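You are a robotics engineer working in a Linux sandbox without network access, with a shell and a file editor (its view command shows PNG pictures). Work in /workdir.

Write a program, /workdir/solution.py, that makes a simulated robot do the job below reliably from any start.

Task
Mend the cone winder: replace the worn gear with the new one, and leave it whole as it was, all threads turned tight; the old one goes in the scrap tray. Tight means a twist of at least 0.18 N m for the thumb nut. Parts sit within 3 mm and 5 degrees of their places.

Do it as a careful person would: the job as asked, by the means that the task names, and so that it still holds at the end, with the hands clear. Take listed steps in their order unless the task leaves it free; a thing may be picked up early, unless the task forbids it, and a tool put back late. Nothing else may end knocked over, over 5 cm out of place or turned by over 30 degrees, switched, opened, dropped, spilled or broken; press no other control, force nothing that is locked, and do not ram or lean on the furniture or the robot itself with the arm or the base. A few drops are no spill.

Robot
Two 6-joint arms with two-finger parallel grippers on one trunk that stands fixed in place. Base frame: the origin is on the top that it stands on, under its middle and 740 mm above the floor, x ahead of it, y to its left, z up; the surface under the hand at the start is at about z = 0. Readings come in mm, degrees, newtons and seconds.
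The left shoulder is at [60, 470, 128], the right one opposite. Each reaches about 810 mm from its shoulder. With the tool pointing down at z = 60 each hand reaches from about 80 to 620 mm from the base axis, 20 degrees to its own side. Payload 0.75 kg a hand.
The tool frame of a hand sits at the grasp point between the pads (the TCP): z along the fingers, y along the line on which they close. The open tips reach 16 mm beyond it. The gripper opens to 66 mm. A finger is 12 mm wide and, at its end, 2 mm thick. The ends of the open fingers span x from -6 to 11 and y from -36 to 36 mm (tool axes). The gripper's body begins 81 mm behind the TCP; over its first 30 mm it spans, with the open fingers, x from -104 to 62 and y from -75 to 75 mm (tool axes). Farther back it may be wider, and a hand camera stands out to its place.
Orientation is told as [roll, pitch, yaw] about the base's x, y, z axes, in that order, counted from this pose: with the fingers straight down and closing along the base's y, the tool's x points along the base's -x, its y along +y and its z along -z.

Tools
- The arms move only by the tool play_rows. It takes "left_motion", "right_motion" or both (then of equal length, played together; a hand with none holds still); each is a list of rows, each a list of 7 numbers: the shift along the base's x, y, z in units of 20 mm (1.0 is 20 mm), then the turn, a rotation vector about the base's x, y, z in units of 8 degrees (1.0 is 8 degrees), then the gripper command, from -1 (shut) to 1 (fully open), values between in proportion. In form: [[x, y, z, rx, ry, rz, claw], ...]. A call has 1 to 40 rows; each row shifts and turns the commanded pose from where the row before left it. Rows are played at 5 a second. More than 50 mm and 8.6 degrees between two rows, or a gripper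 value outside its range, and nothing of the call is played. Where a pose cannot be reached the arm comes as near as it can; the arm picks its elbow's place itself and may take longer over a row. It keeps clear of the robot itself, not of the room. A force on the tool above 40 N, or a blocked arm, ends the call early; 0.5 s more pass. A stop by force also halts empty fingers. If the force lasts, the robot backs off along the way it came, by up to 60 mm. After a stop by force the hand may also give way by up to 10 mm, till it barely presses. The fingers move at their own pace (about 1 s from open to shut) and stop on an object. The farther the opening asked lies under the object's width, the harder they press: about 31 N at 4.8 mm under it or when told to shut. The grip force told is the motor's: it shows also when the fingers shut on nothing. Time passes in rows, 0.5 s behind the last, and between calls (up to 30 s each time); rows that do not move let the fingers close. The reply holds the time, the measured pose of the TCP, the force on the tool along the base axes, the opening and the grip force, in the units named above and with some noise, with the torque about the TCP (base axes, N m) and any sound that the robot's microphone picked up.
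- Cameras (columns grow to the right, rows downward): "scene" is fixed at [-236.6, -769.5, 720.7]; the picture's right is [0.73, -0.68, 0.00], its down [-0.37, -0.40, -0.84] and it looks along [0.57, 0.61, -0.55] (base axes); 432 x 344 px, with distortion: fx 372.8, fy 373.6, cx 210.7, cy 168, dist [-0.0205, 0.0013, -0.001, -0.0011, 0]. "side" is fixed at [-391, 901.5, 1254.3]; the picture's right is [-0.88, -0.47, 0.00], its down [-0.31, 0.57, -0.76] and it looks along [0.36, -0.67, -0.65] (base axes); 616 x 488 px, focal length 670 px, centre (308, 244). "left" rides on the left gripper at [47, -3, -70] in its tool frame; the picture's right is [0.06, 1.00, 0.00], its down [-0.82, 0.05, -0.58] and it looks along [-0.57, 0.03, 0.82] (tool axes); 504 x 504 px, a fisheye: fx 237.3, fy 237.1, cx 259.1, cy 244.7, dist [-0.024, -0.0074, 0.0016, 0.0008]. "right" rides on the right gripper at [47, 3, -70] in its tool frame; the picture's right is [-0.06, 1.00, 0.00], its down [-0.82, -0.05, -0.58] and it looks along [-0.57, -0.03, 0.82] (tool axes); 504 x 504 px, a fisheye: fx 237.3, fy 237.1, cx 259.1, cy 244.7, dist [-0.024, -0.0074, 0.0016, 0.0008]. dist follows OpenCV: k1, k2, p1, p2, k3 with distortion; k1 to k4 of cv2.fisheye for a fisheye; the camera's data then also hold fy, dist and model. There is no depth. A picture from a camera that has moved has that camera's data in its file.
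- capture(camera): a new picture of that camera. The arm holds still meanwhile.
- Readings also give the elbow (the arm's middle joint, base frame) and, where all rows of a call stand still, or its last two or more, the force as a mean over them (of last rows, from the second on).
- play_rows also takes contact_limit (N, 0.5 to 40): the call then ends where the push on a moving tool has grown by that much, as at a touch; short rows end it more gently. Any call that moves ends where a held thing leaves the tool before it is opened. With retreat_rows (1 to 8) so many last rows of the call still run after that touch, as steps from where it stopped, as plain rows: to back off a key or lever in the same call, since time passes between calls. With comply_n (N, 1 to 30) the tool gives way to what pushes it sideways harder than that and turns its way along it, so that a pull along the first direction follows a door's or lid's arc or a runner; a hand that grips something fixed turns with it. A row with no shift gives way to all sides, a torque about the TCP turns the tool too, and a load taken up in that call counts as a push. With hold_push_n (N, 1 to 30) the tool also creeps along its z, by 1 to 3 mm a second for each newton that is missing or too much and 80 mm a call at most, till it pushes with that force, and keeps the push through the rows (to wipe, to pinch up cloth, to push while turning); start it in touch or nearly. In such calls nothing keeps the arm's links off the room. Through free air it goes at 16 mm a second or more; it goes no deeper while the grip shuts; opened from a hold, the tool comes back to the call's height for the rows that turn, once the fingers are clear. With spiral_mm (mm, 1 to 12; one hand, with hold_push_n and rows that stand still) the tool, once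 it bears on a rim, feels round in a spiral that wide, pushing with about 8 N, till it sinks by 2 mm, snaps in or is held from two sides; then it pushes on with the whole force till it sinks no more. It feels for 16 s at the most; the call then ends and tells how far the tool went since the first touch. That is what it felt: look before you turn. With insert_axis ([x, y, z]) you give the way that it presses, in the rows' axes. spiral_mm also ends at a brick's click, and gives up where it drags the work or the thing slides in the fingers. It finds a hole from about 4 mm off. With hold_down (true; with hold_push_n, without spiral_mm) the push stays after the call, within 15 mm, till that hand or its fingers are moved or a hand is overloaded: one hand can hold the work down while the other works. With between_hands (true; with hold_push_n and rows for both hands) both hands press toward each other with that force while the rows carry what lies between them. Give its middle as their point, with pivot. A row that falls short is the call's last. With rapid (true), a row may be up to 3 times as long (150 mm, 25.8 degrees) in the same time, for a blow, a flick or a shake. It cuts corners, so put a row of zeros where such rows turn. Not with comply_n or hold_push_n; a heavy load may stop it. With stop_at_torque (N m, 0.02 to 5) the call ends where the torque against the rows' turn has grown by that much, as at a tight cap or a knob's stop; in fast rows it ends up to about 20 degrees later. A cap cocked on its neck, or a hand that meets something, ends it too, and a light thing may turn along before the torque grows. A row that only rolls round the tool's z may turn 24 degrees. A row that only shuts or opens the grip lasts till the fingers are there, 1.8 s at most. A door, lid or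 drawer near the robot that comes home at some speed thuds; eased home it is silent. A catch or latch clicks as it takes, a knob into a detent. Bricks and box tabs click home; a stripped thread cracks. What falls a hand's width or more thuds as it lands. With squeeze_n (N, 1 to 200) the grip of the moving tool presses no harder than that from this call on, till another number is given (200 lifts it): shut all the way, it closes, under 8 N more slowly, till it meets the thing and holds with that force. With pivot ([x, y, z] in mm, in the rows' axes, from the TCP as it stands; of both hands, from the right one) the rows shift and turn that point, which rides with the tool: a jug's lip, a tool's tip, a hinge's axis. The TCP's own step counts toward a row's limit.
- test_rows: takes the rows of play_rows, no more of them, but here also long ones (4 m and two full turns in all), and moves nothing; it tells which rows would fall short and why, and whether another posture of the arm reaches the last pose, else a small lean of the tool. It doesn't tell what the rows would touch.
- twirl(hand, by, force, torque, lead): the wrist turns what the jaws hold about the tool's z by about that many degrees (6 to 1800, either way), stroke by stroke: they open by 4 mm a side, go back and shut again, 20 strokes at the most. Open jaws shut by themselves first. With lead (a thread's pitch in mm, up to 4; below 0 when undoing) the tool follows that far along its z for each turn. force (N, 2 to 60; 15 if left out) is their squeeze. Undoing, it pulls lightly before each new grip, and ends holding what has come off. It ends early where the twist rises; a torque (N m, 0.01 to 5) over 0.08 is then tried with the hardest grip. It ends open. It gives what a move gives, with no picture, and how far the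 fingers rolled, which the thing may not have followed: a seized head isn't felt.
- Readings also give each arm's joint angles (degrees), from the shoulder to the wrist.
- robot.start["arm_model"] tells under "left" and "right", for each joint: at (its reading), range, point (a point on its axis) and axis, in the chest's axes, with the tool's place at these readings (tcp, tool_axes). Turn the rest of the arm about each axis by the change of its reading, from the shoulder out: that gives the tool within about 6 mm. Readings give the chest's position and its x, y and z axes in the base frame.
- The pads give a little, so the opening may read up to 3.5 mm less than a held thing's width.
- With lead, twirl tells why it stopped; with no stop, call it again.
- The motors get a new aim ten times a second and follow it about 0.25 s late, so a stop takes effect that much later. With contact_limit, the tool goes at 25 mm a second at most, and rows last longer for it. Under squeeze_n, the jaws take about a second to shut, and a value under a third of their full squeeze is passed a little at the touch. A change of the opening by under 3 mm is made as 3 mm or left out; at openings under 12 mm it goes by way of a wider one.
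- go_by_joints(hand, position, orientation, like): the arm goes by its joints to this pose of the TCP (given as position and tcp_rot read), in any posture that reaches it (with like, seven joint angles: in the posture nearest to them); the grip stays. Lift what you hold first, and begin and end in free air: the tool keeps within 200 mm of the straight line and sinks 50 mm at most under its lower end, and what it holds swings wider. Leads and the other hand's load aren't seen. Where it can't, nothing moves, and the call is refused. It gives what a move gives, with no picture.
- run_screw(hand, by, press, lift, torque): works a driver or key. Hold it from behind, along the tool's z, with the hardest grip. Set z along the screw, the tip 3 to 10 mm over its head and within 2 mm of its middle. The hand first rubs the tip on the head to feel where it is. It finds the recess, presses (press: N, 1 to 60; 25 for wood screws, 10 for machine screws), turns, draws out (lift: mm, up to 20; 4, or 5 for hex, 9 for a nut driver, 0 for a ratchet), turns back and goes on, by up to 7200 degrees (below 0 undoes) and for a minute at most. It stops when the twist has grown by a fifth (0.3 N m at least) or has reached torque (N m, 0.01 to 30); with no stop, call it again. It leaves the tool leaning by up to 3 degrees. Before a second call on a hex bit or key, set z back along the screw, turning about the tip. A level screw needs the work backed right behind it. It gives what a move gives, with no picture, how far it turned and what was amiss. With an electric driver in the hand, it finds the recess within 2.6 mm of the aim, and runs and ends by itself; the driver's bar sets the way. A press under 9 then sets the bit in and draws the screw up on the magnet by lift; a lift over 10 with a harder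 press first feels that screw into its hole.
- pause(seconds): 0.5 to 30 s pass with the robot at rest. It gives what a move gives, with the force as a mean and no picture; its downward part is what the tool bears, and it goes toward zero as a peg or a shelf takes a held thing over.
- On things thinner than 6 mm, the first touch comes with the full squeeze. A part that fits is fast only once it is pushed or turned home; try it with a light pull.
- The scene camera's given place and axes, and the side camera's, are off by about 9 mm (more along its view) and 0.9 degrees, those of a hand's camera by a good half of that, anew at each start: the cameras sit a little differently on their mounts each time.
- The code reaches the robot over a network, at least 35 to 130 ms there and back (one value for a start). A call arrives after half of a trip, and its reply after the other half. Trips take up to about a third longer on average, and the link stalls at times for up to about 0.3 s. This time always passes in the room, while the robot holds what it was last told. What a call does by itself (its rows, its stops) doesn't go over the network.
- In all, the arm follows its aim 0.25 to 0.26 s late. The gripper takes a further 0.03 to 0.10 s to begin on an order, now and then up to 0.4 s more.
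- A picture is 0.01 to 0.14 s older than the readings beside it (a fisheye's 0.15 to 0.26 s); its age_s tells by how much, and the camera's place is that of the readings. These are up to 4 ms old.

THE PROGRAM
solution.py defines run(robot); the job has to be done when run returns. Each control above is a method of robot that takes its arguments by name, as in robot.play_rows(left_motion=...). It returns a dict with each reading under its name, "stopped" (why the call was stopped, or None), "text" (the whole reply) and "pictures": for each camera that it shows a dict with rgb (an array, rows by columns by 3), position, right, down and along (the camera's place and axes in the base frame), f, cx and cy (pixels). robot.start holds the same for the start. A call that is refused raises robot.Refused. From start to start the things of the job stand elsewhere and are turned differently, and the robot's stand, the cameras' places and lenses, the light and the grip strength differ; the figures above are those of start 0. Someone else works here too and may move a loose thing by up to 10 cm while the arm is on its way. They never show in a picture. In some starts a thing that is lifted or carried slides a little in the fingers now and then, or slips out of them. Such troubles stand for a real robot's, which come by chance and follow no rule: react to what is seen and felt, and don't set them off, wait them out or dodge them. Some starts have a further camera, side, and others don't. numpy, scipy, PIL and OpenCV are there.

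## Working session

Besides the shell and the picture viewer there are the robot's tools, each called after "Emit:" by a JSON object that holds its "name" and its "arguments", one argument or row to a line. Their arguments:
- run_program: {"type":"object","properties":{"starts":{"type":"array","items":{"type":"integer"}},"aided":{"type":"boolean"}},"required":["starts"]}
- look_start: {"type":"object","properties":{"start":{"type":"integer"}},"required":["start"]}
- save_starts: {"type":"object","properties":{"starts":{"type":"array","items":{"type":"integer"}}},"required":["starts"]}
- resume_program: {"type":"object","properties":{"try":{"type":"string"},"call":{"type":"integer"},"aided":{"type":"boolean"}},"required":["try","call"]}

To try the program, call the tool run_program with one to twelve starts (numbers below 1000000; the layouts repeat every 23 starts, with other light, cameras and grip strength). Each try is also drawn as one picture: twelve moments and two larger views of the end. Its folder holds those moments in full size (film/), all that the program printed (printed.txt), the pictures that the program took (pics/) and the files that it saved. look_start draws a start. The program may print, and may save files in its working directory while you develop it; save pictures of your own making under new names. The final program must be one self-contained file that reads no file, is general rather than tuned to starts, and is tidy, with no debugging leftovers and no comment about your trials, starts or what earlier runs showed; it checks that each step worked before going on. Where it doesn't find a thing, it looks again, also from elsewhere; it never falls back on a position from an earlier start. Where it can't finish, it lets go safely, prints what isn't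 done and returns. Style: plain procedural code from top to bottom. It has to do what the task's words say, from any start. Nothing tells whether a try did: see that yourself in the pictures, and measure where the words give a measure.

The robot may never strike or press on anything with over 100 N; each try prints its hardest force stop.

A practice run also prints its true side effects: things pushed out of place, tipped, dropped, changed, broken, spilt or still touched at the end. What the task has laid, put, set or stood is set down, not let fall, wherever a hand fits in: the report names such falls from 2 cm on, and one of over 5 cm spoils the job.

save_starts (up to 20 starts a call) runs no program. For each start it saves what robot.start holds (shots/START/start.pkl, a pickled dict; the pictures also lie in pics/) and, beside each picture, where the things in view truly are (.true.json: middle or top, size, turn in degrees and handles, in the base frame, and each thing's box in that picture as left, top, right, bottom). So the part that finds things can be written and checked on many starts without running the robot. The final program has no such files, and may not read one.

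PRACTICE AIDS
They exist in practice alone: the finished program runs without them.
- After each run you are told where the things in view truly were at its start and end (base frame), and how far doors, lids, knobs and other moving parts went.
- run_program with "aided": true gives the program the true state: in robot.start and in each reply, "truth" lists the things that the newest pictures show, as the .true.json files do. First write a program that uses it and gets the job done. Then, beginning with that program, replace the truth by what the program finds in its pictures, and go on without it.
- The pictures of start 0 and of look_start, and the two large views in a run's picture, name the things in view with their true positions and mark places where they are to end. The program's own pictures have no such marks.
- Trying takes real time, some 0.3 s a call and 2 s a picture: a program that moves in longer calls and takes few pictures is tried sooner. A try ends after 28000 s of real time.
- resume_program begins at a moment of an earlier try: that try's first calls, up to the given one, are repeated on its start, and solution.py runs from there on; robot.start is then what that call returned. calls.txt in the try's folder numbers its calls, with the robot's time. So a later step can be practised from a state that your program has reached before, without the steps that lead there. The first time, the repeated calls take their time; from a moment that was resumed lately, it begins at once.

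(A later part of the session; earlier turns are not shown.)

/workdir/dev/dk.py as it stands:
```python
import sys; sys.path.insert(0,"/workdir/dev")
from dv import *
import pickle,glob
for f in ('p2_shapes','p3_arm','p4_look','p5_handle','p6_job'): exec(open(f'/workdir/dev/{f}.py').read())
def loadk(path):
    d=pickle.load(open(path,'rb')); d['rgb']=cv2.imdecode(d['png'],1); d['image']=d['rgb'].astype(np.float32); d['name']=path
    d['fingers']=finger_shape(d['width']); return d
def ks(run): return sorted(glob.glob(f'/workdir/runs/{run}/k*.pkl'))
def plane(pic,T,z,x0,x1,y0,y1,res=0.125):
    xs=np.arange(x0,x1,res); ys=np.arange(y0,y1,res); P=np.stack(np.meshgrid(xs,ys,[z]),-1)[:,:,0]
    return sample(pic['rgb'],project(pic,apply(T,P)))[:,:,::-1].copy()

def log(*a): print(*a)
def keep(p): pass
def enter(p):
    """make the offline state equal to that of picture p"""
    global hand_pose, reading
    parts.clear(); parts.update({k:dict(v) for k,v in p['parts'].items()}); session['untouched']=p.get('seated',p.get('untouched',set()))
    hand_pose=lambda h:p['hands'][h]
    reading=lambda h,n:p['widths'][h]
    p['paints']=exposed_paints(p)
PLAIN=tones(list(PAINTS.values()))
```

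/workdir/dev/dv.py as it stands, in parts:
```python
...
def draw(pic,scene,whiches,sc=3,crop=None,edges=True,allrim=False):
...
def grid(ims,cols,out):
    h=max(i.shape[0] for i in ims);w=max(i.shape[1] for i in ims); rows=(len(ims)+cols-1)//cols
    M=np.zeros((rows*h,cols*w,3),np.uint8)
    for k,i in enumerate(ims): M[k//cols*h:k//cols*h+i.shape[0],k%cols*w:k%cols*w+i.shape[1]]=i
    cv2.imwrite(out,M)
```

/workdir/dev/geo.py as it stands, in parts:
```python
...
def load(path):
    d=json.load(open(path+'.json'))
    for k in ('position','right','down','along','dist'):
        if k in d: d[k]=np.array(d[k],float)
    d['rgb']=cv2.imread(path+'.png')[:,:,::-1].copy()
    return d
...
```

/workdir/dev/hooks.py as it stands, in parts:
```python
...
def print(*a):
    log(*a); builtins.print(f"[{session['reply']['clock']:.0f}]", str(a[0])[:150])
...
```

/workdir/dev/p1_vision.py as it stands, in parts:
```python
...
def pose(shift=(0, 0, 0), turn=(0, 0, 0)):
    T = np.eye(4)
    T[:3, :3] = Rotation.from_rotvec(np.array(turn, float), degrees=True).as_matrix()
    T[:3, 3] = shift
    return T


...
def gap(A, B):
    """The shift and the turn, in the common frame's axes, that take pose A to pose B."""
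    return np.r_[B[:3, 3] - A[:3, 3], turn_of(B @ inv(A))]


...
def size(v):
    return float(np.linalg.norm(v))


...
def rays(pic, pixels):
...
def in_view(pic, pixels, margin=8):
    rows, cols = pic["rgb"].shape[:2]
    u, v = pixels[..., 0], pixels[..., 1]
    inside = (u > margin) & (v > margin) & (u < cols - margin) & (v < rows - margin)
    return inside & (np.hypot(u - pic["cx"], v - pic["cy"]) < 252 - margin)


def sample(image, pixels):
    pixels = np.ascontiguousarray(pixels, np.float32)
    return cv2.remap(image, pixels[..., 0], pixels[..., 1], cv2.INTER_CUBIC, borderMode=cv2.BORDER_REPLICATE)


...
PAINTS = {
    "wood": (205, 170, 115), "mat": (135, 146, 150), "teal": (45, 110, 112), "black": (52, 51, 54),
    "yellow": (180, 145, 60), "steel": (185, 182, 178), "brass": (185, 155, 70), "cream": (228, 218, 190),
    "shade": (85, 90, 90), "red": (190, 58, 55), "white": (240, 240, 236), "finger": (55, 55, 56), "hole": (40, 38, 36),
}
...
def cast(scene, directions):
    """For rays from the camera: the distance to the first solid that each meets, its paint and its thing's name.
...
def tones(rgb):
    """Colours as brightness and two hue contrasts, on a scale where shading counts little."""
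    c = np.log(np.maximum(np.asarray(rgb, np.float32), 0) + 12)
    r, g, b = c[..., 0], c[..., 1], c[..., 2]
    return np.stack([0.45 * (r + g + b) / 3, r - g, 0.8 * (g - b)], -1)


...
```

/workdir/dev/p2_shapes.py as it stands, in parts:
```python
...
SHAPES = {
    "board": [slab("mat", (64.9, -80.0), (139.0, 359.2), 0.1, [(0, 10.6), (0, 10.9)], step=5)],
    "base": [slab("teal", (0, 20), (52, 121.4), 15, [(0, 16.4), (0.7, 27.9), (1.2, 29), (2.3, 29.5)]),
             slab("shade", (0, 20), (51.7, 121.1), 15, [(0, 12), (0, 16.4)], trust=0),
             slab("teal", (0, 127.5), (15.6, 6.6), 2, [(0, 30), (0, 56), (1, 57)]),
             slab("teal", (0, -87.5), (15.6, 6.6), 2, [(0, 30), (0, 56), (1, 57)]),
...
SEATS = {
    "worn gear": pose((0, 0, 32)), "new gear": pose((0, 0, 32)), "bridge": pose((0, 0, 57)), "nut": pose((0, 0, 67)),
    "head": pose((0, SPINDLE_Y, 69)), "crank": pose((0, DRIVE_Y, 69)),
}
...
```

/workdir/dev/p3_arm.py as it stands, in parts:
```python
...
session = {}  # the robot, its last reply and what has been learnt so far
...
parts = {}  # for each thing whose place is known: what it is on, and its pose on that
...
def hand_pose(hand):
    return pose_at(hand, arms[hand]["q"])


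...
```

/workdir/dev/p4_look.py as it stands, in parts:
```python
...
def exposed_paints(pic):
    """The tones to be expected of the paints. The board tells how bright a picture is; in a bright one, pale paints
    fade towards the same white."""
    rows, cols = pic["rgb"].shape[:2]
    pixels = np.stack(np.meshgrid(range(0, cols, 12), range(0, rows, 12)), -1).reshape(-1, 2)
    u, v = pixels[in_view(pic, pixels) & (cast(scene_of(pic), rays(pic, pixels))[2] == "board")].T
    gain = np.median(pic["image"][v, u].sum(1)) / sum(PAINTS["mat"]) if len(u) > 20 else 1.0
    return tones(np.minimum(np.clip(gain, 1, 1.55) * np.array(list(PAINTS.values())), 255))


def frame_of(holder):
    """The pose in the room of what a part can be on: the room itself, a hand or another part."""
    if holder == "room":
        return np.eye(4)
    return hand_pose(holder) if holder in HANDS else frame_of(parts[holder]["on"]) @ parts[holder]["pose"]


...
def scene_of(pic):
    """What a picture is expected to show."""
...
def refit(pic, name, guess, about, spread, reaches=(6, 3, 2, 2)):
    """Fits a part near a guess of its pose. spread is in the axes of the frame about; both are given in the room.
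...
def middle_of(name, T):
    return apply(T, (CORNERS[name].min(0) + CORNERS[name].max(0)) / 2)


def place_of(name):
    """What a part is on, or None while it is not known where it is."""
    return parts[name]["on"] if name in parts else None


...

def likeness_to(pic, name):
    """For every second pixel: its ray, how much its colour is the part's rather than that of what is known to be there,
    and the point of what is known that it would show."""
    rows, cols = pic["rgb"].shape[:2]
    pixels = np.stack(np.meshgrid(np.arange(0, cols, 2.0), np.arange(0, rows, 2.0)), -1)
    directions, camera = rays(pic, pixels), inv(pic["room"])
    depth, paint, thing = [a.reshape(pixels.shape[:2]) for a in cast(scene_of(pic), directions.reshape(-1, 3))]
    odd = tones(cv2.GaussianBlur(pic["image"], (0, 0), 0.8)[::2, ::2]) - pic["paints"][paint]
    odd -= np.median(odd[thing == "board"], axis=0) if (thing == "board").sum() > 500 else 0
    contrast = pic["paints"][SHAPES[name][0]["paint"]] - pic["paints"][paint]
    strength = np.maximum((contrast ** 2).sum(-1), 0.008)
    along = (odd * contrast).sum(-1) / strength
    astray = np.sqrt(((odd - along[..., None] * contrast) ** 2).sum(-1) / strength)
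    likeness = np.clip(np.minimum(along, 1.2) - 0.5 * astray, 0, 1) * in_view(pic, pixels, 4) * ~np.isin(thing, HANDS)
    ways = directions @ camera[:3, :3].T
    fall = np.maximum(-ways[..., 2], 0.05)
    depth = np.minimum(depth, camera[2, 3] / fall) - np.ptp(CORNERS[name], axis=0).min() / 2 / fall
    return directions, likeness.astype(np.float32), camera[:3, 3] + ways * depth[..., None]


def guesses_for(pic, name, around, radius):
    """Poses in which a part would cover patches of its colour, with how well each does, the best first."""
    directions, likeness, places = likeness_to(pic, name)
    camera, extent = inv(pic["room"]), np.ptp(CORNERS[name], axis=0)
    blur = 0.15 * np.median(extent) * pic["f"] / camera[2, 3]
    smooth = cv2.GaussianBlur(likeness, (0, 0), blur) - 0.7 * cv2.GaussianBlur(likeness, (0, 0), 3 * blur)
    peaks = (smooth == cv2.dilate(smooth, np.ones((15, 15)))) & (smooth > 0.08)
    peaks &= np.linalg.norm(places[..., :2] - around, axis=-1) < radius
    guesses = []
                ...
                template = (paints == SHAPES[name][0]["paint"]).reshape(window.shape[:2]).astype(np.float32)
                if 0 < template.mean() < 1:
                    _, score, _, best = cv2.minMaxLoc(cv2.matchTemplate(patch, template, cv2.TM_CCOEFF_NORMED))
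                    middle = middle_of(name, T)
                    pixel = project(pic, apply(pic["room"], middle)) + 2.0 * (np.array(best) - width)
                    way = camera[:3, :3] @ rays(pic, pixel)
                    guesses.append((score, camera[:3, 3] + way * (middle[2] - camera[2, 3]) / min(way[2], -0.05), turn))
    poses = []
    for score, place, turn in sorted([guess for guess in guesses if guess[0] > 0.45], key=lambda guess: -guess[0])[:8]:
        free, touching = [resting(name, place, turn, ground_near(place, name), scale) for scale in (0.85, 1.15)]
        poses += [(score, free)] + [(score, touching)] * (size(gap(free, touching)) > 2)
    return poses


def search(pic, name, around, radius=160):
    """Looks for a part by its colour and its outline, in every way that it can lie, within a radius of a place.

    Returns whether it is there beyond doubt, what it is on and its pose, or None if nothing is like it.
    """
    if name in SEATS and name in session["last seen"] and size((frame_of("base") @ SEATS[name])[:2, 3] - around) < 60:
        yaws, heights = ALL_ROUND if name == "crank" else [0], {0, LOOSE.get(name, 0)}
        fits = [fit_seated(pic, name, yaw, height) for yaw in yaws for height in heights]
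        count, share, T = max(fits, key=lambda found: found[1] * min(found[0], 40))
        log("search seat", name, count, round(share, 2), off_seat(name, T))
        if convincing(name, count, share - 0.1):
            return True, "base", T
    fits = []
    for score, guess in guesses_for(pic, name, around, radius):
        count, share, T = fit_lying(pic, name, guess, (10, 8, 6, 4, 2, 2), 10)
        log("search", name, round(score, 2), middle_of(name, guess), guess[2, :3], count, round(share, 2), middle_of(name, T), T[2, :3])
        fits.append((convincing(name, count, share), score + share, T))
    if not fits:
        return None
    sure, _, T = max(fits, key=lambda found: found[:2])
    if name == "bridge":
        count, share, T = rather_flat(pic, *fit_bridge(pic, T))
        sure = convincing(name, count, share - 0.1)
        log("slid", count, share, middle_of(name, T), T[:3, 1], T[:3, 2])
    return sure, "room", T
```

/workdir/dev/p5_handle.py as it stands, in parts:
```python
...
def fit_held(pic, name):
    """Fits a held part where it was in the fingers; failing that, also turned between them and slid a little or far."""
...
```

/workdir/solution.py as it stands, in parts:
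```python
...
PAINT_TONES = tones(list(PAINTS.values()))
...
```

View /workdir/v/a1.png

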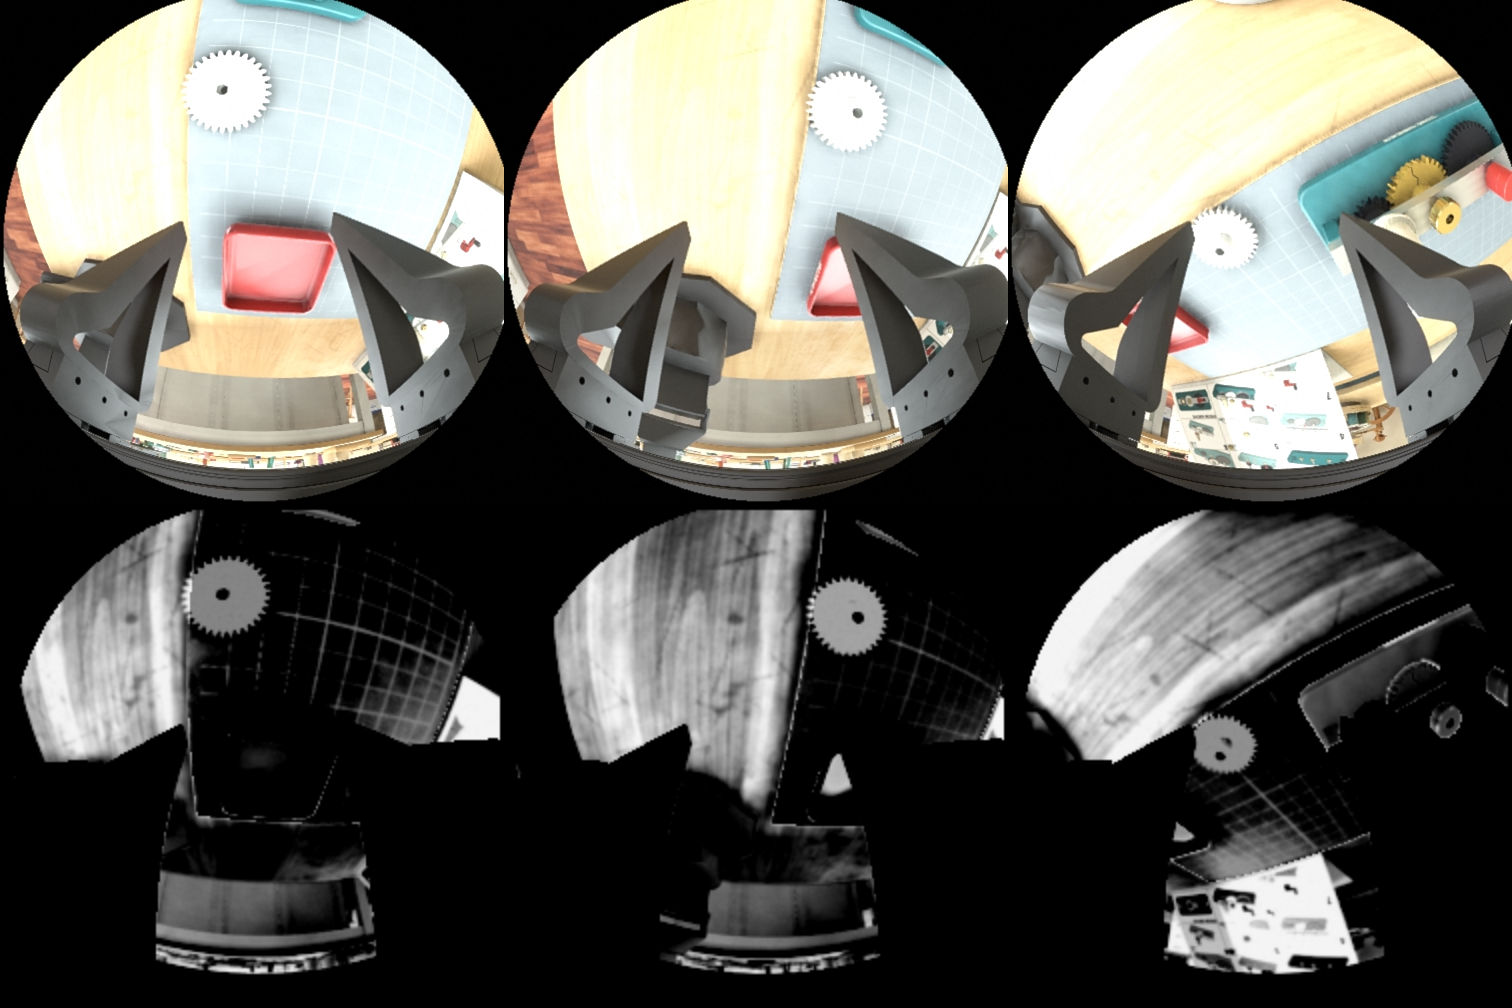

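```bash
cd /workdir && cat > dev/e31.py <<'EOF'
exec(open("/workdir/dev/dk.py").read())
import pickle
def log(*a): pass
cases=[]
for run in sorted(glob.glob('/workdir/runs/05[39]_start*')):
    run=run.split('/')[-1]; K=ks(run); P=[loadk(k) for k in K[6:12]]
    n=next((i for i,p in enumerate(P) if 'new gear' in p['parts']),None)
    if n is None: print(run,'none'); continue
    T=P[n]['parts']['new gear']['pose']
    cases.append((K[6],middle_of('new gear',T)))
    print(run,n,middle_of('new gear',T).round(),T[:3,2].round(2))
K=ks('061_start633')
for i in (6,9,14,18): cases.append((K[i],np.array([-45,-182,24.])))
pickle.dump(cases,open('/workdir/dev/gearcases.pkl','wb'))
EOF
python3 dev/e31.py
cat > dev/e32.py <<'EOF'
exec(open("/workdir/dev/dk.py").read())
np.set_printoptions(precision=2, suppress=True, linewidth=200)
def log(*a): pass
for f in sys.argv[2:]: exec(open(f).read())
def matg(p):
    px=np.stack(np.meshgrid(np.arange(6,504,14.),np.arange(6,504,14.)),-1).reshape(-1,2); px=px[in_view(p,px)]
    th=cast(scene_of(p),rays(p,px))[2]; return np.median(sample(p['image'],px[None])[0][th=='board'],0)[1]
cases=pickle.load(open('/workdir/dev/gearcases.pkl','rb'))
for target in [float(a) for a in sys.argv[1].split(',')]:
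    out=''; t0=time.time()
    for k,mid in cases:
        p=loadk(k); enter(p); session['last seen']={}
        if target and '633' not in k:
            p['image']=np.minimum(p['image']*target/matg(p),255).astype(np.float32); p['rgb']=p['image'].astype(np.uint8); enter(p)
        f=search(p,'new gear',(hand_pose(p['hand'])@pose((35,0,0)))[:2,3])
        ok=f is not None and size((middle_of('new gear',f[2])-mid)[:2])<15
        out+='-' if f is None else ('S' if f[0] else 'h') if ok else ('F' if f[0] else 'x')
    print(target,out,round(time.time()-t0),flush=True)
EOF
cat > dev/v_old.py <<'EOF'
exposed_paints=lambda p:PLAIN
import inspect
src=open('/workdir/dev/old/ctx12/p4_look.py').read(); PAINT_TONES=PLAIN
exec(src[src.index('def likeness_to'):src.index('def search')])
EOF
(python3 dev/e32.py 0,225,245 dev/v_old.py > v/old.txt &  python3 dev/e32.py 0,225,245 > v/new.txt; wait); tail v/old.txt v/new.txt
```

```text
053_start600 1 [ -21. -237.   22.] [0.   0.01 1.  ]
053_start601 1 [-107. -186.   17.] [-0.18  0.    0.98]
053_start602 1 [ -69. -217.   23.] [-0.  0.  1.]
053_start603 1 [ -15. -210.   24.] [-0. -0.  1.]
053_start604 1 [ -81. -183.   21.] [-0.32  0.    0.95]
053_start605 1 [ -87. -227.   20.] [-0.27 -0.    0.96]
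053_start606 1 [ -84. -222.   21.] [-0.29  0.    0.96]
053_start607 1 [ -67. -184.   23.] [0. 0. 1.]
053_start608 1 [-110. -178.   11.] [ 0. -0.  1.]
053_start609 1 [-101. -255.   18.] [-0.21  0.    0.98]
053_start610 1 [ -45. -182.   23.] [-0.    0.01  1.  ]
053_start611 2 [ -37. -226.   24.] [-0.03  0.    1.  ]
059_start612 1 [ -80. -192.   21.] [-0.34  0.    0.94]
059_start613 1 [ -34. -208.   24.] [-0.01  0.    1.  ]
059_start614 1 [-108. -229.   12.] [0.01 0.01 1.  ]
059_start615 1 [-108. -243.   17.] [-0.17 -0.    0.99]
059_start616 1 [ -22. -236.   24.] [-0.    0.01  1.  ]
059_start617 1 [ -86. -193.   20.] [-0.27  0.01  0.96]
059_start618 1 [ -98. -242.   18.] [-0.21  0.    0.98]
059_start619 1 [ -48. -196.   24.] [0.   0.01 1.  ]
059_start620 1 [-105. -230.   18.] [-0.18  0.    0.98]
059_start621 1 [ -47. -182.   23.] [ 0. -0.  1.]
059_start622 1 [ -95. -250.   18.] [-0.23  0.    0.97]
059_start623 1 [ -21. -237.   23.] [0.   0.01 1.  ]
==> v/old.txt <==
0.0 SSSSSSSSSSShSSSSSSSSSSSS-x-x 65
225.0 xShSSSShSShhSSSSSSSShxSS-x-x 61
245.0 -ShxhhShSSx-SxxSxSS--xh--x-x 49

==> v/new.txt <==
0.0 SSSSSSSSSSSSSSSSSSSSSSSS-S-x 67
225.0 xShSSSSSSSSSSSSSSSSShSSS-S-x 63
245.0 -ShSSSShSSSSSShSSSSS--SS-S-x 59
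```

```bash
cd /workdir && cat > dev/v_a.py <<'EOF'
src=open('/workdir/dev/p4_look.py').read()
src=src[src.index('def likeness_to'):src.index('def search')]
src=src.replace('''    ways = directions @''','''    for surface in ("board", "table"):
        mask = (thing == surface) & in_view(pic, pixels, 4)
        glare, cover = [cv2.GaussianBlur(np.float32(m), (0, 0), 25)[mask] for m in (likeness * mask, mask)]
        likeness[mask] = np.maximum(likeness[mask] - glare / cover, 0)
    ways = directions @''')
exec(src)
EOF
cat > dev/v_b.py <<'EOF'
src=open('/workdir/dev/p4_look.py').read()
src=src[src.index('def likeness_to'):src.index('def search')]
src=src.replace("[:4]:","[:7]:").replace("guess[0] > 0.45","guess[0] > 0.3")
exec(src)
EOF
(python3 dev/e32.py 0,225,245 dev/v_a.py > v/a.txt &  python3 dev/e32.py 0,225,245 dev/v_b.py > v/b.txt; wait); tail v/a.txt v/b.txt
```

```text
==> v/a.txt <==
0.0 SSSSSSSSSSSSSSSSSSSSSSSSSSSS 71
225.0 -ShSSSSSSSSSSSSSSSSSSSSSSSSS 66
245.0 xShSSSSSSSSSSSSSSSSSSSSSSSSS 71

==> v/b.txt <==
0.0 SSSSSSSSSSSSSSSSSSSSSSSS-Sxx 69
225.0 xShSSSSSSSSSSSSSSSSShSSS-Sxx 69
245.0 xShSSSShSSSSSShSSSSS-xSS-Sxx 67
```

```bash
cd /workdir && python3 - <<'EOF'
p='/workdir/dev/p4_look.py'; s=open(p).read()
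s=s.replace('''    ways = directions @''','''    for surface in ("board", "table"):  # glare makes wide stretches of these look pale
        mask = (thing == surface) & in_view(pic, pixels, 4)
        glare, cover = [cv2.GaussianBlur(np.float32(m), (0, 0), 25)[mask] for m in (likeness * mask, mask)]
        likeness[mask] = np.maximum(likeness[mask] - glare / cover, 0)
    ways = directions @''')
open(p,'w').write(s)
EOF
cat > dev/e33.py <<'EOF'
exec(open("/workdir/dev/dk.py").read())
def matg(p):
    px=np.stack(np.meshgrid(np.arange(6,504,14.),np.arange(6,504,14.)),-1).reshape(-1,2); px=px[in_view(p,px)]
    th=cast(scene_of(p),rays(p,px))[2]; return np.median(sample(p['image'],px[None])[0][th=='board'],0)
cases=pickle.load(open('/workdir/dev/gearcases.pkl','rb')); ims=[];ims2=[]
for c,target in ((0,0),(0,225),(2,225)):
    p=loadk(cases[c][0]); enter(p); print(matg(p))
    if target: p['image']=np.minimum(p['image']*target/matg(p)[1],255).astype(np.float32); p['rgb']=p['image'].astype(np.uint8); enter(p)
    l=likeness_to(p,'new gear')[1]
    ims.append(p['rgb'][:,:,::-1]); ims2.append(cv2.cvtColor(cv2.resize((l*255).astype(np.uint8),(504,504)),cv2.COLOR_GRAY2BGR))
grid(ims+ims2,3,'/workdir/v/a1.png')
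EOF
python3 dev/e33.py
```

```text
[158. 156. 146.]
[158. 156. 146.]
[135. 137. 136.]
```

View /workdir/v/a1.png

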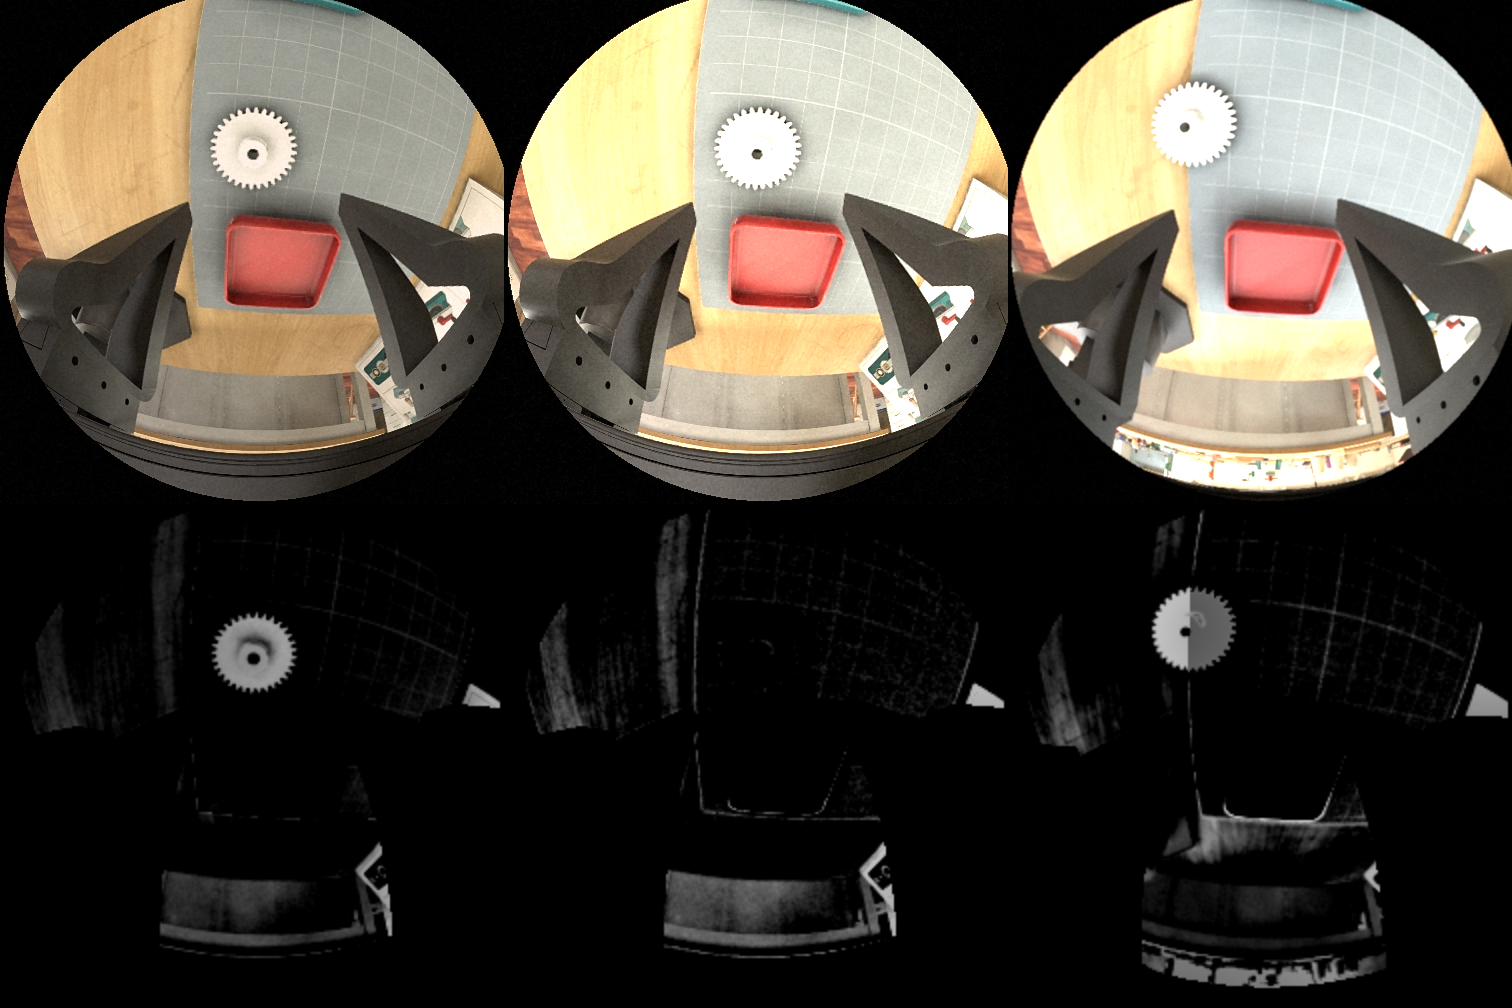

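```bash
cd /workdir && python3 - <<'EOF'
p='/workdir/dev/p4_look.py'; s=open(p).read()
s=s.replace('''    gain = np.median(pic["image"][v, u].sum(1)) / sum(PAINTS["mat"]) if len(u) > 20 else 1.0
    return tones(np.minimum(np.clip(gain, 1, 1.55) * np.array(list(PAINTS.values())), 255))
''','''    gains = np.median(pic["image"][v, u] + 1, axis=0) / PAINTS["mat"] if len(u) > 20 else np.ones(3)
    gains *= np.clip(gains.mean(), 1, 1.55) / gains.mean()
    return tones(np.minimum(gains * list(PAINTS.values()), 255))
''')
s=s.replace('''The board tells how bright a picture is; in a bright one, pale paints
    fade towards the same white."""''','''The board tells the picture's brightness and colour cast; in a bright
    picture, the pale paints fade towards the same white."""''')
open(p,'w').write(s)
EOF
cat > dev/e34.py <<'EOF'
exec(open("/workdir/dev/dk.py").read())
for run in sorted(glob.glob('/workdir/runs/05[39]_start*')):
    run=run.split('/')[-1]; K=ks(run); best={}
    for k in K[:30:2]:
        p=loadk(k); im=cv2.blur(p['image'],(5,5)).reshape(-1,3); c=im[im.sum(1).argmax()]
        if c.sum()>best.get(p['hand'],np.zeros(3)).sum(): best[p['hand']]=c
    print(run,{h:c.round().tolist() for h,c in best.items()})
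EOF
(python3 dev/e32.py 0,225,245 > v/a.txt & python3 dev/e34.py; wait); cat v/a.txt
```

```text
053_start600 {'right': [255.0, 255.0, 255.0], 'left': [255.0, 255.0, 255.0]}
053_start601 {'right': [255.0, 255.0, 254.0], 'left': [255.0, 255.0, 255.0]}
053_start602 {'right': [255.0, 255.0, 253.0], 'left': [255.0, 255.0, 255.0]}
053_start603 {'right': [255.0, 255.0, 252.0], 'left': [251.0, 247.0, 234.0]}
053_start604 {'right': [255.0, 254.0, 250.0], 'left': [255.0, 255.0, 255.0]}
053_start605 {'right': [255.0, 255.0, 255.0], 'left': [255.0, 254.0, 250.0]}
053_start606 {'right': [252.0, 254.0, 253.0], 'left': [249.0, 255.0, 255.0]}
053_start607 {'right': [255.0, 255.0, 255.0], 'left': [255.0, 255.0, 255.0]}
053_start608 {'right': [254.0, 254.0, 231.0], 'left': [255.0, 255.0, 255.0]}
053_start609 {'right': [255.0, 255.0, 255.0], 'left': [255.0, 255.0, 255.0]}
053_start610 {'right': [255.0, 255.0, 255.0], 'left': [255.0, 255.0, 255.0]}
053_start611 {'right': [255.0, 255.0, 255.0], 'left': [255.0, 255.0, 255.0]}
059_start612 {'right': [255.0, 250.0, 245.0], 'left': [255.0, 255.0, 255.0]}
059_start613 {'right': [255.0, 255.0, 255.0], 'left': [248.0, 247.0, 246.0]}
059_start614 {'right': [255.0, 255.0, 255.0], 'left': [255.0, 255.0, 255.0]}
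059_start615 {'right': [255.0, 255.0, 255.0], 'left': [255.0, 255.0, 254.0]}
059_start616 {'right': [255.0, 255.0, 255.0], 'left': [251.0, 254.0, 255.0]}
059_start617 {'right': [255.0, 255.0, 255.0], 'left': [255.0, 255.0, 255.0]}
059_start618 {'right': [223.0, 216.0, 200.0], 'left': [255.0, 254.0, 250.0]}
059_start619 {'right': [255.0, 255.0, 255.0], 'left': [255.0, 255.0, 255.0]}
059_start620 {'right': [255.0, 255.0, 253.0], 'left': [255.0, 255.0, 255.0]}
059_start621 {'right': [255.0, 255.0, 249.0], 'left': [255.0, 255.0, 255.0]}
059_start622 {'right': [255.0, 255.0, 255.0], 'left': [251.0, 255.0, 254.0]}
059_start623 {'right': [255.0, 255.0, 255.0], 'left': [255.0, 255.0, 255.0]}
0.0 SSSSSSSSSSSSSSSSSSSSSSSSSSSS 57
225.0 SShSSSSSSSSSSSSSSSSSSSSSSSSS 50
245.0 SShSSSSSSSSSSSSSSSSSSSSSSSSS 51
```

```bash
cd /workdir && sed -i 's/np.clip(gains.mean(), 1, 1.55)/np.clip(gains.mean(), 1, 1.45)/' dev/p4_look.py && cat > dev/e35.py <<'EOF'
exec(open("/workdir/dev/dk.py").read())
import collections
def log(*a): pass
def matg(p):
    px=np.stack(np.meshgrid(np.arange(6,504,14.),np.arange(6,504,14.)),-1).reshape(-1,2); px=px[in_view(p,px)]
    th=cast(scene_of(p),rays(p,px))[2]
    return np.median(sample(p['image'],px[None])[0][th=='board'],0).mean() if (th=='board').sum()>15 else 0
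target=float(sys.argv[1]); R=collections.defaultdict(list)
for run in sys.argv[3:]:
    run=run.split('/')[-1]
    for k in ks(run)[6::int(sys.argv[2])]:
        p=loadk(k); enter(p); g=matg(p); p0={**p,'paints':PLAIN}
        if not g: continue
        if target: p['image']=np.minimum(p['image']*target/g,255).astype(np.float32); p['rgb']=p['image'].astype(np.uint8); enter(p)
        elif g<170: continue
        for name in parts:
            if name in('board',): continue
            T=frame_of(name); held=place_of(name)==p['hand']
            if size((T-hand_pose(p['hand']))[:2,3])>60 and not held: continue
            f=(lambda q:fit_held(q,name)) if held else (lambda q:refit(q,name,T,T,(2,2,2,1,1,2)))
            ref=f(p0)
            if ref[0]<20 or (target and ref[1]<0.55): continue
            a=f({**p,'paints':PLAIN}) if target else ref; b=f(p)
            R[name,'held' if held else place_of(name)].append((a[0],a[1],size(gap(a[2],ref[2])[:3]),b[0],b[1],size(gap(b[2],ref[2])[:3])))
for k,v in sorted(R.items()):
    v=np.array(v); print(f"{k[0]:10}{k[1]:6} n={len(v):3} count {v[:,0].mean():4.0f}>{v[:,3].mean():4.0f} min {v[:,0].min():3.0f}>{v[:,3].min():3.0f} share {v[:,1].mean():.2f}>{v[:,4].mean():.2f} min {v[:,1].min():.2f}>{v[:,4].min():.2f} off90 {np.percentile(v[:,2],90):.1f}>{np.percentile(v[:,5],90):.1f} max {v[:,2].max():.1f}>{v[:,5].max():.1f}")
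EOF
(timeout 550 python3 dev/e35.py 0 2 runs/059_start* > v/a.txt & timeout 550 python3 dev/e35.py 235 3 runs/059_start61[2-7] > v/b.txt; wait); cat v/a.txt; echo; cat v/b.txt
```

```text
base      room   n= 18 count  152> 152 min  49> 49 share 0.90>0.90 min 0.79>0.80 off90 0.0>0.0 max 0.0>0.0
bridge    base   n= 13 count  120> 116 min  34> 26 share 0.91>0.94 min 0.78>0.78 off90 0.0>0.1 max 0.0>0.1
bridge    held   n=  2 count  222> 220 min 221>220 share 0.89>0.88 min 0.88>0.88 off90 0.0>0.0 max 0.0>0.0
crank     room   n=  1 count  122> 122 min 122>122 share 0.98>0.98 min 0.98>0.98 off90 0.0>0.0 max 0.0>0.0
head      base   n=  3 count   74>  63 min  71> 62 share 0.93>0.99 min 0.89>0.98 off90 0.0>0.1 max 0.0>0.1
head      held   n=  2 count   60>  52 min  35> 29 share 0.93>0.95 min 0.91>0.90 off90 0.0>0.1 max 0.0>0.1
head      room   n=  3 count   77>  77 min  62> 62 share 0.96>0.96 min 0.93>0.91 off90 0.0>0.0 max 0.0>0.0
new gear  base   n=  9 count  141> 141 min  99>100 share 0.93>0.93 min 0.76>0.76 off90 0.0>0.0 max 0.0>0.0
new gear  held   n=  2 count  183> 184 min 179>176 share 0.86>0.88 min 0.85>0.86 off90 0.0>0.1 max 0.0>0.1
new gear  room   n=  6 count  239> 240 min 207>208 share 0.89>0.89 min 0.80>0.81 off90 0.0>0.0 max 0.0>0.0
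nut       base   n=  8 count   82>  82 min  62> 64 share 0.85>0.85 min 0.73>0.73 off90 0.0>0.0 max 0.0>0.0
nut       held   n=  1 count   87>  89 min  87> 89 share 0.88>0.90 min 0.88>0.90 off90 0.0>0.0 max 0.0>0.0
nut       room   n=  3 count   91>  91 min  89> 88 share 0.85>0.85 min 0.84>0.83 off90 0.0>0.0 max 0.0>0.0
tray      room   n= 10 count  123> 123 min  92> 92 share 0.91>0.91 min 0.71>0.71 off90 0.0>0.0 max 0.0>0.0
worn gear base   n=  8 count   79>  79 min  22> 22 share 0.71>0.71 min 0.55>0.55 off90 0.0>0.0 max 0.0>0.0
worn gear held   n=  3 count  144> 139 min 138>137 share 0.65>0.63 min 0.65>0.61 off90 0.0>0.0 max 0.0>0.0
worn gear room   n=  5 count  176> 176 min 159>159 share 0.62>0.62 min 0.56>0.56 off90 0.0>0.0 max 0.0>0.0

base      room   n= 76 count  151> 151 min  39> 39 share 0.89>0.89 min 0.65>0.64 off90 0.2>0.2 max 1.0>1.0
bridge    base   n= 55 count  121> 116 min  31> 24 share 0.87>0.93 min 0.48>0.56 off90 1.0>1.0 max 1.5>1.5
bridge    held   n= 13 count  218> 218 min 172>170 share 0.87>0.89 min 0.73>0.76 off90 0.6>0.6 max 0.7>0.8
crank     base   n=  6 count  106> 106 min  90> 90 share 0.93>0.93 min 0.78>0.78 off90 0.4>0.4 max 0.5>0.5
crank     held   n= 12 count   99> 100 min  82> 82 share 0.83>0.83 min 0.66>0.66 off90 0.3>0.2 max 0.3>0.3
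crank     room   n=  9 count   99>  99 min  38> 37 share 0.88>0.88 min 0.79>0.77 off90 0.3>0.3 max 0.5>0.5
head      base   n=  6 count   56>  47 min  45> 34 share 0.91>0.99 min 0.87>0.97 off90 0.6>0.7 max 0.6>0.7
head      held   n=  8 count   61>  61 min  27> 27 share 0.78>0.86 min 0.69>0.75 off90 1.5>3.3 max 4.4>10.2
head      room   n=  6 count   74>  78 min  61> 64 share 0.91>0.97 min 0.78>0.88 off90 0.7>0.9 max 0.9>1.1
new gear  base   n= 38 count  134> 133 min  62> 61 share 0.96>0.95 min 0.78>0.77 off90 0.9>0.9 max 1.6>1.6
new gear  held   n=  6 count  189> 195 min 157>166 share 0.84>0.88 min 0.71>0.75 off90 0.9>0.9 max 1.1>1.0
new gear  room   n=  6 count  239> 238 min 207>198 share 0.85>0.84 min 0.75>0.72 off90 2.7>2.8 max 2.9>3.1
nut       base   n= 40 count   86>  86 min  39> 39 share 0.88>0.88 min 0.51>0.51 off90 0.3>0.3 max 0.4>0.4
nut       held   n=  9 count   88>  88 min  80> 79 share 0.86>0.86 min 0.77>0.76 off90 0.1>0.1 max 0.1>0.1
nut       room   n=  7 count   88>  88 min  79> 80 share 0.84>0.84 min 0.76>0.75 off90 0.1>0.2 max 0.1>0.2
tray      room   n= 15 count  116> 116 min  81> 81 share 0.90>0.90 min 0.72>0.74 off90 1.8>1.8 max 2.6>2.6
worn gear base   n= 30 count   84>  85 min  22> 22 share 0.71>0.71 min 0.53>0.52 off90 0.3>0.3 max 0.9>0.9
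worn gear held   n=  8 count  142> 142 min 126>127 share 0.65>0.64 min 0.56>0.56 off90 0.3>0.3 max 0.5>0.4
worn gear room   n=  4 count  172> 171 min 150>149 share 0.61>0.61 min 0.59>0.58 off90 0.4>0.3 max 0.4>0.4
```

```bash
cd /workdir && cat > dev/e36.py <<'EOF'
exec(open("/workdir/dev/dk.py").read())
def log(*a): pass
def matg(p):
    px=np.stack(np.meshgrid(np.arange(6,504,14.),np.arange(6,504,14.)),-1).reshape(-1,2); px=px[in_view(p,px)]
    th=cast(scene_of(p),rays(p,px))[2]
    return np.median(sample(p['image'],px[None])[0][th=='board'],0).mean() if (th=='board').sum()>15 else 0
ims=[]
for run in sys.argv[1:]:
    run=run.split('/')[-1]
    for k in ks(run)[6:]:
        p=loadk(k); enter(p)
        if place_of('head')!=p['hand']: continue
        g=matg(p); p0={**p,'paints':PLAIN}; ref=fit_held(p0,'head'); r1=fit_held(p,'head')
        p['image']=np.minimum(p['image']*225/g,255).astype(np.float32); p['rgb']=p['image'].astype(np.uint8); enter(p)
        a=fit_held({**p,'paints':PLAIN},'head'); b=fit_held(p,'head')
        e=[size(gap(f[2],ref[2])[:3]) for f in (r1,a,b)]
        if max(e)>0.8:
            print(k[-28:],round(g),hand_pose(p['hand'])[:3,3].round(),*[f"{f[0]} {f[1]:.2f} {gap(ref[2],f[2])[:3].round(1)} |" for f in (ref,r1,a,b)],flush=True)
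            if e[2]>2 and len(ims)<6:
                for q,f in ((p0,ref),({**p,'paints':PLAIN},a),(p,b)):
                    ims.append(draw(q,{**scene_of(p),'head':(SHAPES['head'],p['room']@f[2])},['head'],2,(130,130,390,430)))
if ims: grid(ims,3,'/workdir/v/a1.png')
EOF
timeout 560 python3 dev/e36.py runs/059_start*
```

```text
/059_start613/k0153.2_12.pkl 153 [  2. -55. 132.] 27 0.90 [0. 0. 0.] | 27 0.90 [-0. -0.  0.] | 27 0.90 [-0.  0.  0.] | 27 0.96 [-1.   9.9  2.5] |
/059_start618/k0159.8_13.pkl 96 [  3. -54. 131.] 31 0.84 [0. 0. 0.] | 31 0.84 [-0.  0. -0.] | 27 0.84 [ 0.7 -9.6 -0.5] | 24 0.80 [  1.  -13.   -0.1] |
/059_start621/k0983.6_70.pkl 121 [  0. -54. 127.] 72 0.77 [0. 0. 0.] | 72 0.77 [-0. -0. -0.] | 80 0.85 [-0.1  0.2 -1.5] | 61 0.73 [-0.  -0.1  0.2] |
```

View /workdir/v/a1.png

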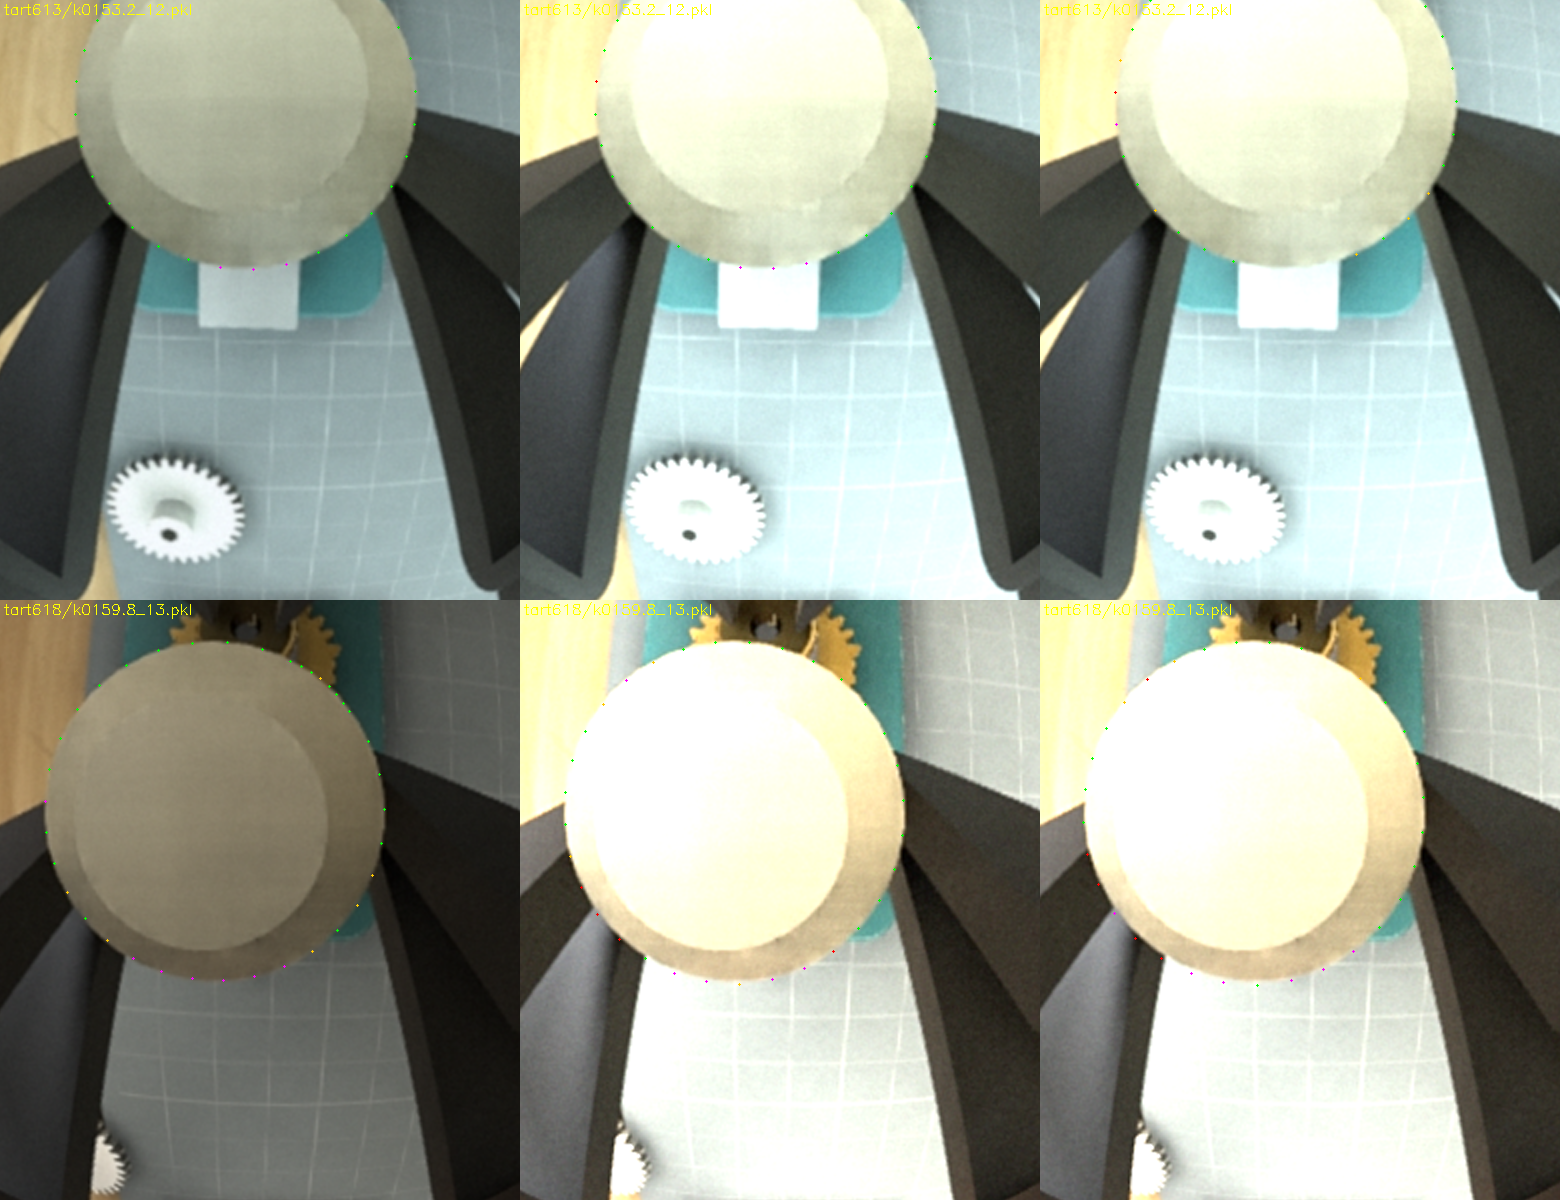

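```bash
cd /workdir && cat > dev/e37.py <<'EOF'
exec(open("/workdir/dev/dk.py").read())
np.set_printoptions(precision=2, suppress=True, linewidth=200)
def log(*a): pass
src=open('/workdir/dev/old/ctx12/p4_look.py').read(); PAINT_TONES=PLAIN
new=likeness_to; exec(src[src.index('def likeness_to'):src.index('def guesses_for')]); old=likeness_to
import collections; C=collections.Counter()
for run in sys.argv[1:]:
    run=run.split('/')[-1]; K=ks(run); P=None
    for i,k in enumerate(K[6:-1],6):
        p=loadk(k)
        if 'hands' not in p or 'widths' not in p: break
        missing=[n for n in [*SEATS,'tray'] if n not in p['parts']]
        if not missing: continue
        nxt=pickle.load(open(K[i+1],'rb'))['parts']
        for name in missing:
            if name not in nxt or name=='new gear' and i<9: continue
            enter(p); session['last seen']={}
            parts[name]=nxt[name]; 
            if nxt[name]['on']!='room': continue
            mid=middle_of(name,frame_of(name)); del parts[name]; out=''
            for likeness_to,q in ((old,{**p,'paints':PLAIN}),(new,p)):
                f=search(q,name,(hand_pose(p['hand'])@pose((35,0,0)))[:2,3])
                ok=f is not None and size((middle_of(name,f[2])-mid)[:2])<12
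                out+='-' if f is None else ('S' if f[0] else 'h') if ok else ('F' if f[0] else 'x')
            C[name,out]+=1
            if out!='SS': print(run,i,name,out,flush=True)
print(sorted(C.items()))
EOF
for r in runs/0[45]*; do n=$(ls $r | grep -c '^k'); [ $n -gt 0 ] && echo -n "${r#runs/}:$n "; done; echo
(timeout 560 python3 dev/e37.py runs/04* > v/a.txt 2>&1 & timeout 560 python3 dev/e37.py runs/05* > v/b.txt 2>&1; wait); cat v/a.txt v/b.txt
```

```text
040_start1:91 040_start13:73 040_start3:74 040_start6:74 040_start8:95 040_start9:81 041_start9:22 042_start9:66 043_start110:88 043_start111:94 043_start112:11 043_start113:89 043_start114:101 043_start124:111 048_start309:75 048_start310:75 048_start311:73 048_start313:74 048_start314:81 048_start315:74 048_start316:79 048_start321:75 048_start322:73 048_start324:35 048_start327:83 048_start329:74 050_start202:79 050_start207:80 050_start208:81 050_start209:80 050_start211:85 050_start324:84 050_start400:80 050_start404:80 052_start503:81 052_start504:86 052_start516:80 053_start600:88 053_start601:81 053_start602:99 053_start603:85 053_start604:80 053_start605:80 053_start606:80 053_start607:80 053_start608:80 053_start609:80 053_start610:79 053_start611:81 054_start602:9 055_start602:6 056_start602:43 057_start602:52 058_start602:11 059_start612:84 059_start613:79 059_start614:80 059_start615:84 059_start616:79 059_start617:86 059_start618:87 059_start619:82 059_start620:80 059_start621:82 059_start622:80 059_start623:79 
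[(('bridge', 'SS'), 3), (('crank', 'SS'), 2), (('head', 'SS'), 5), (('new gear', 'SS'), 5), (('nut', 'SS'), 8), (('worn gear', 'SS'), 4)]
053_start602 48 bridge hh
053_start602 92 bridge hh
057_start602 34 bridge Sx
```

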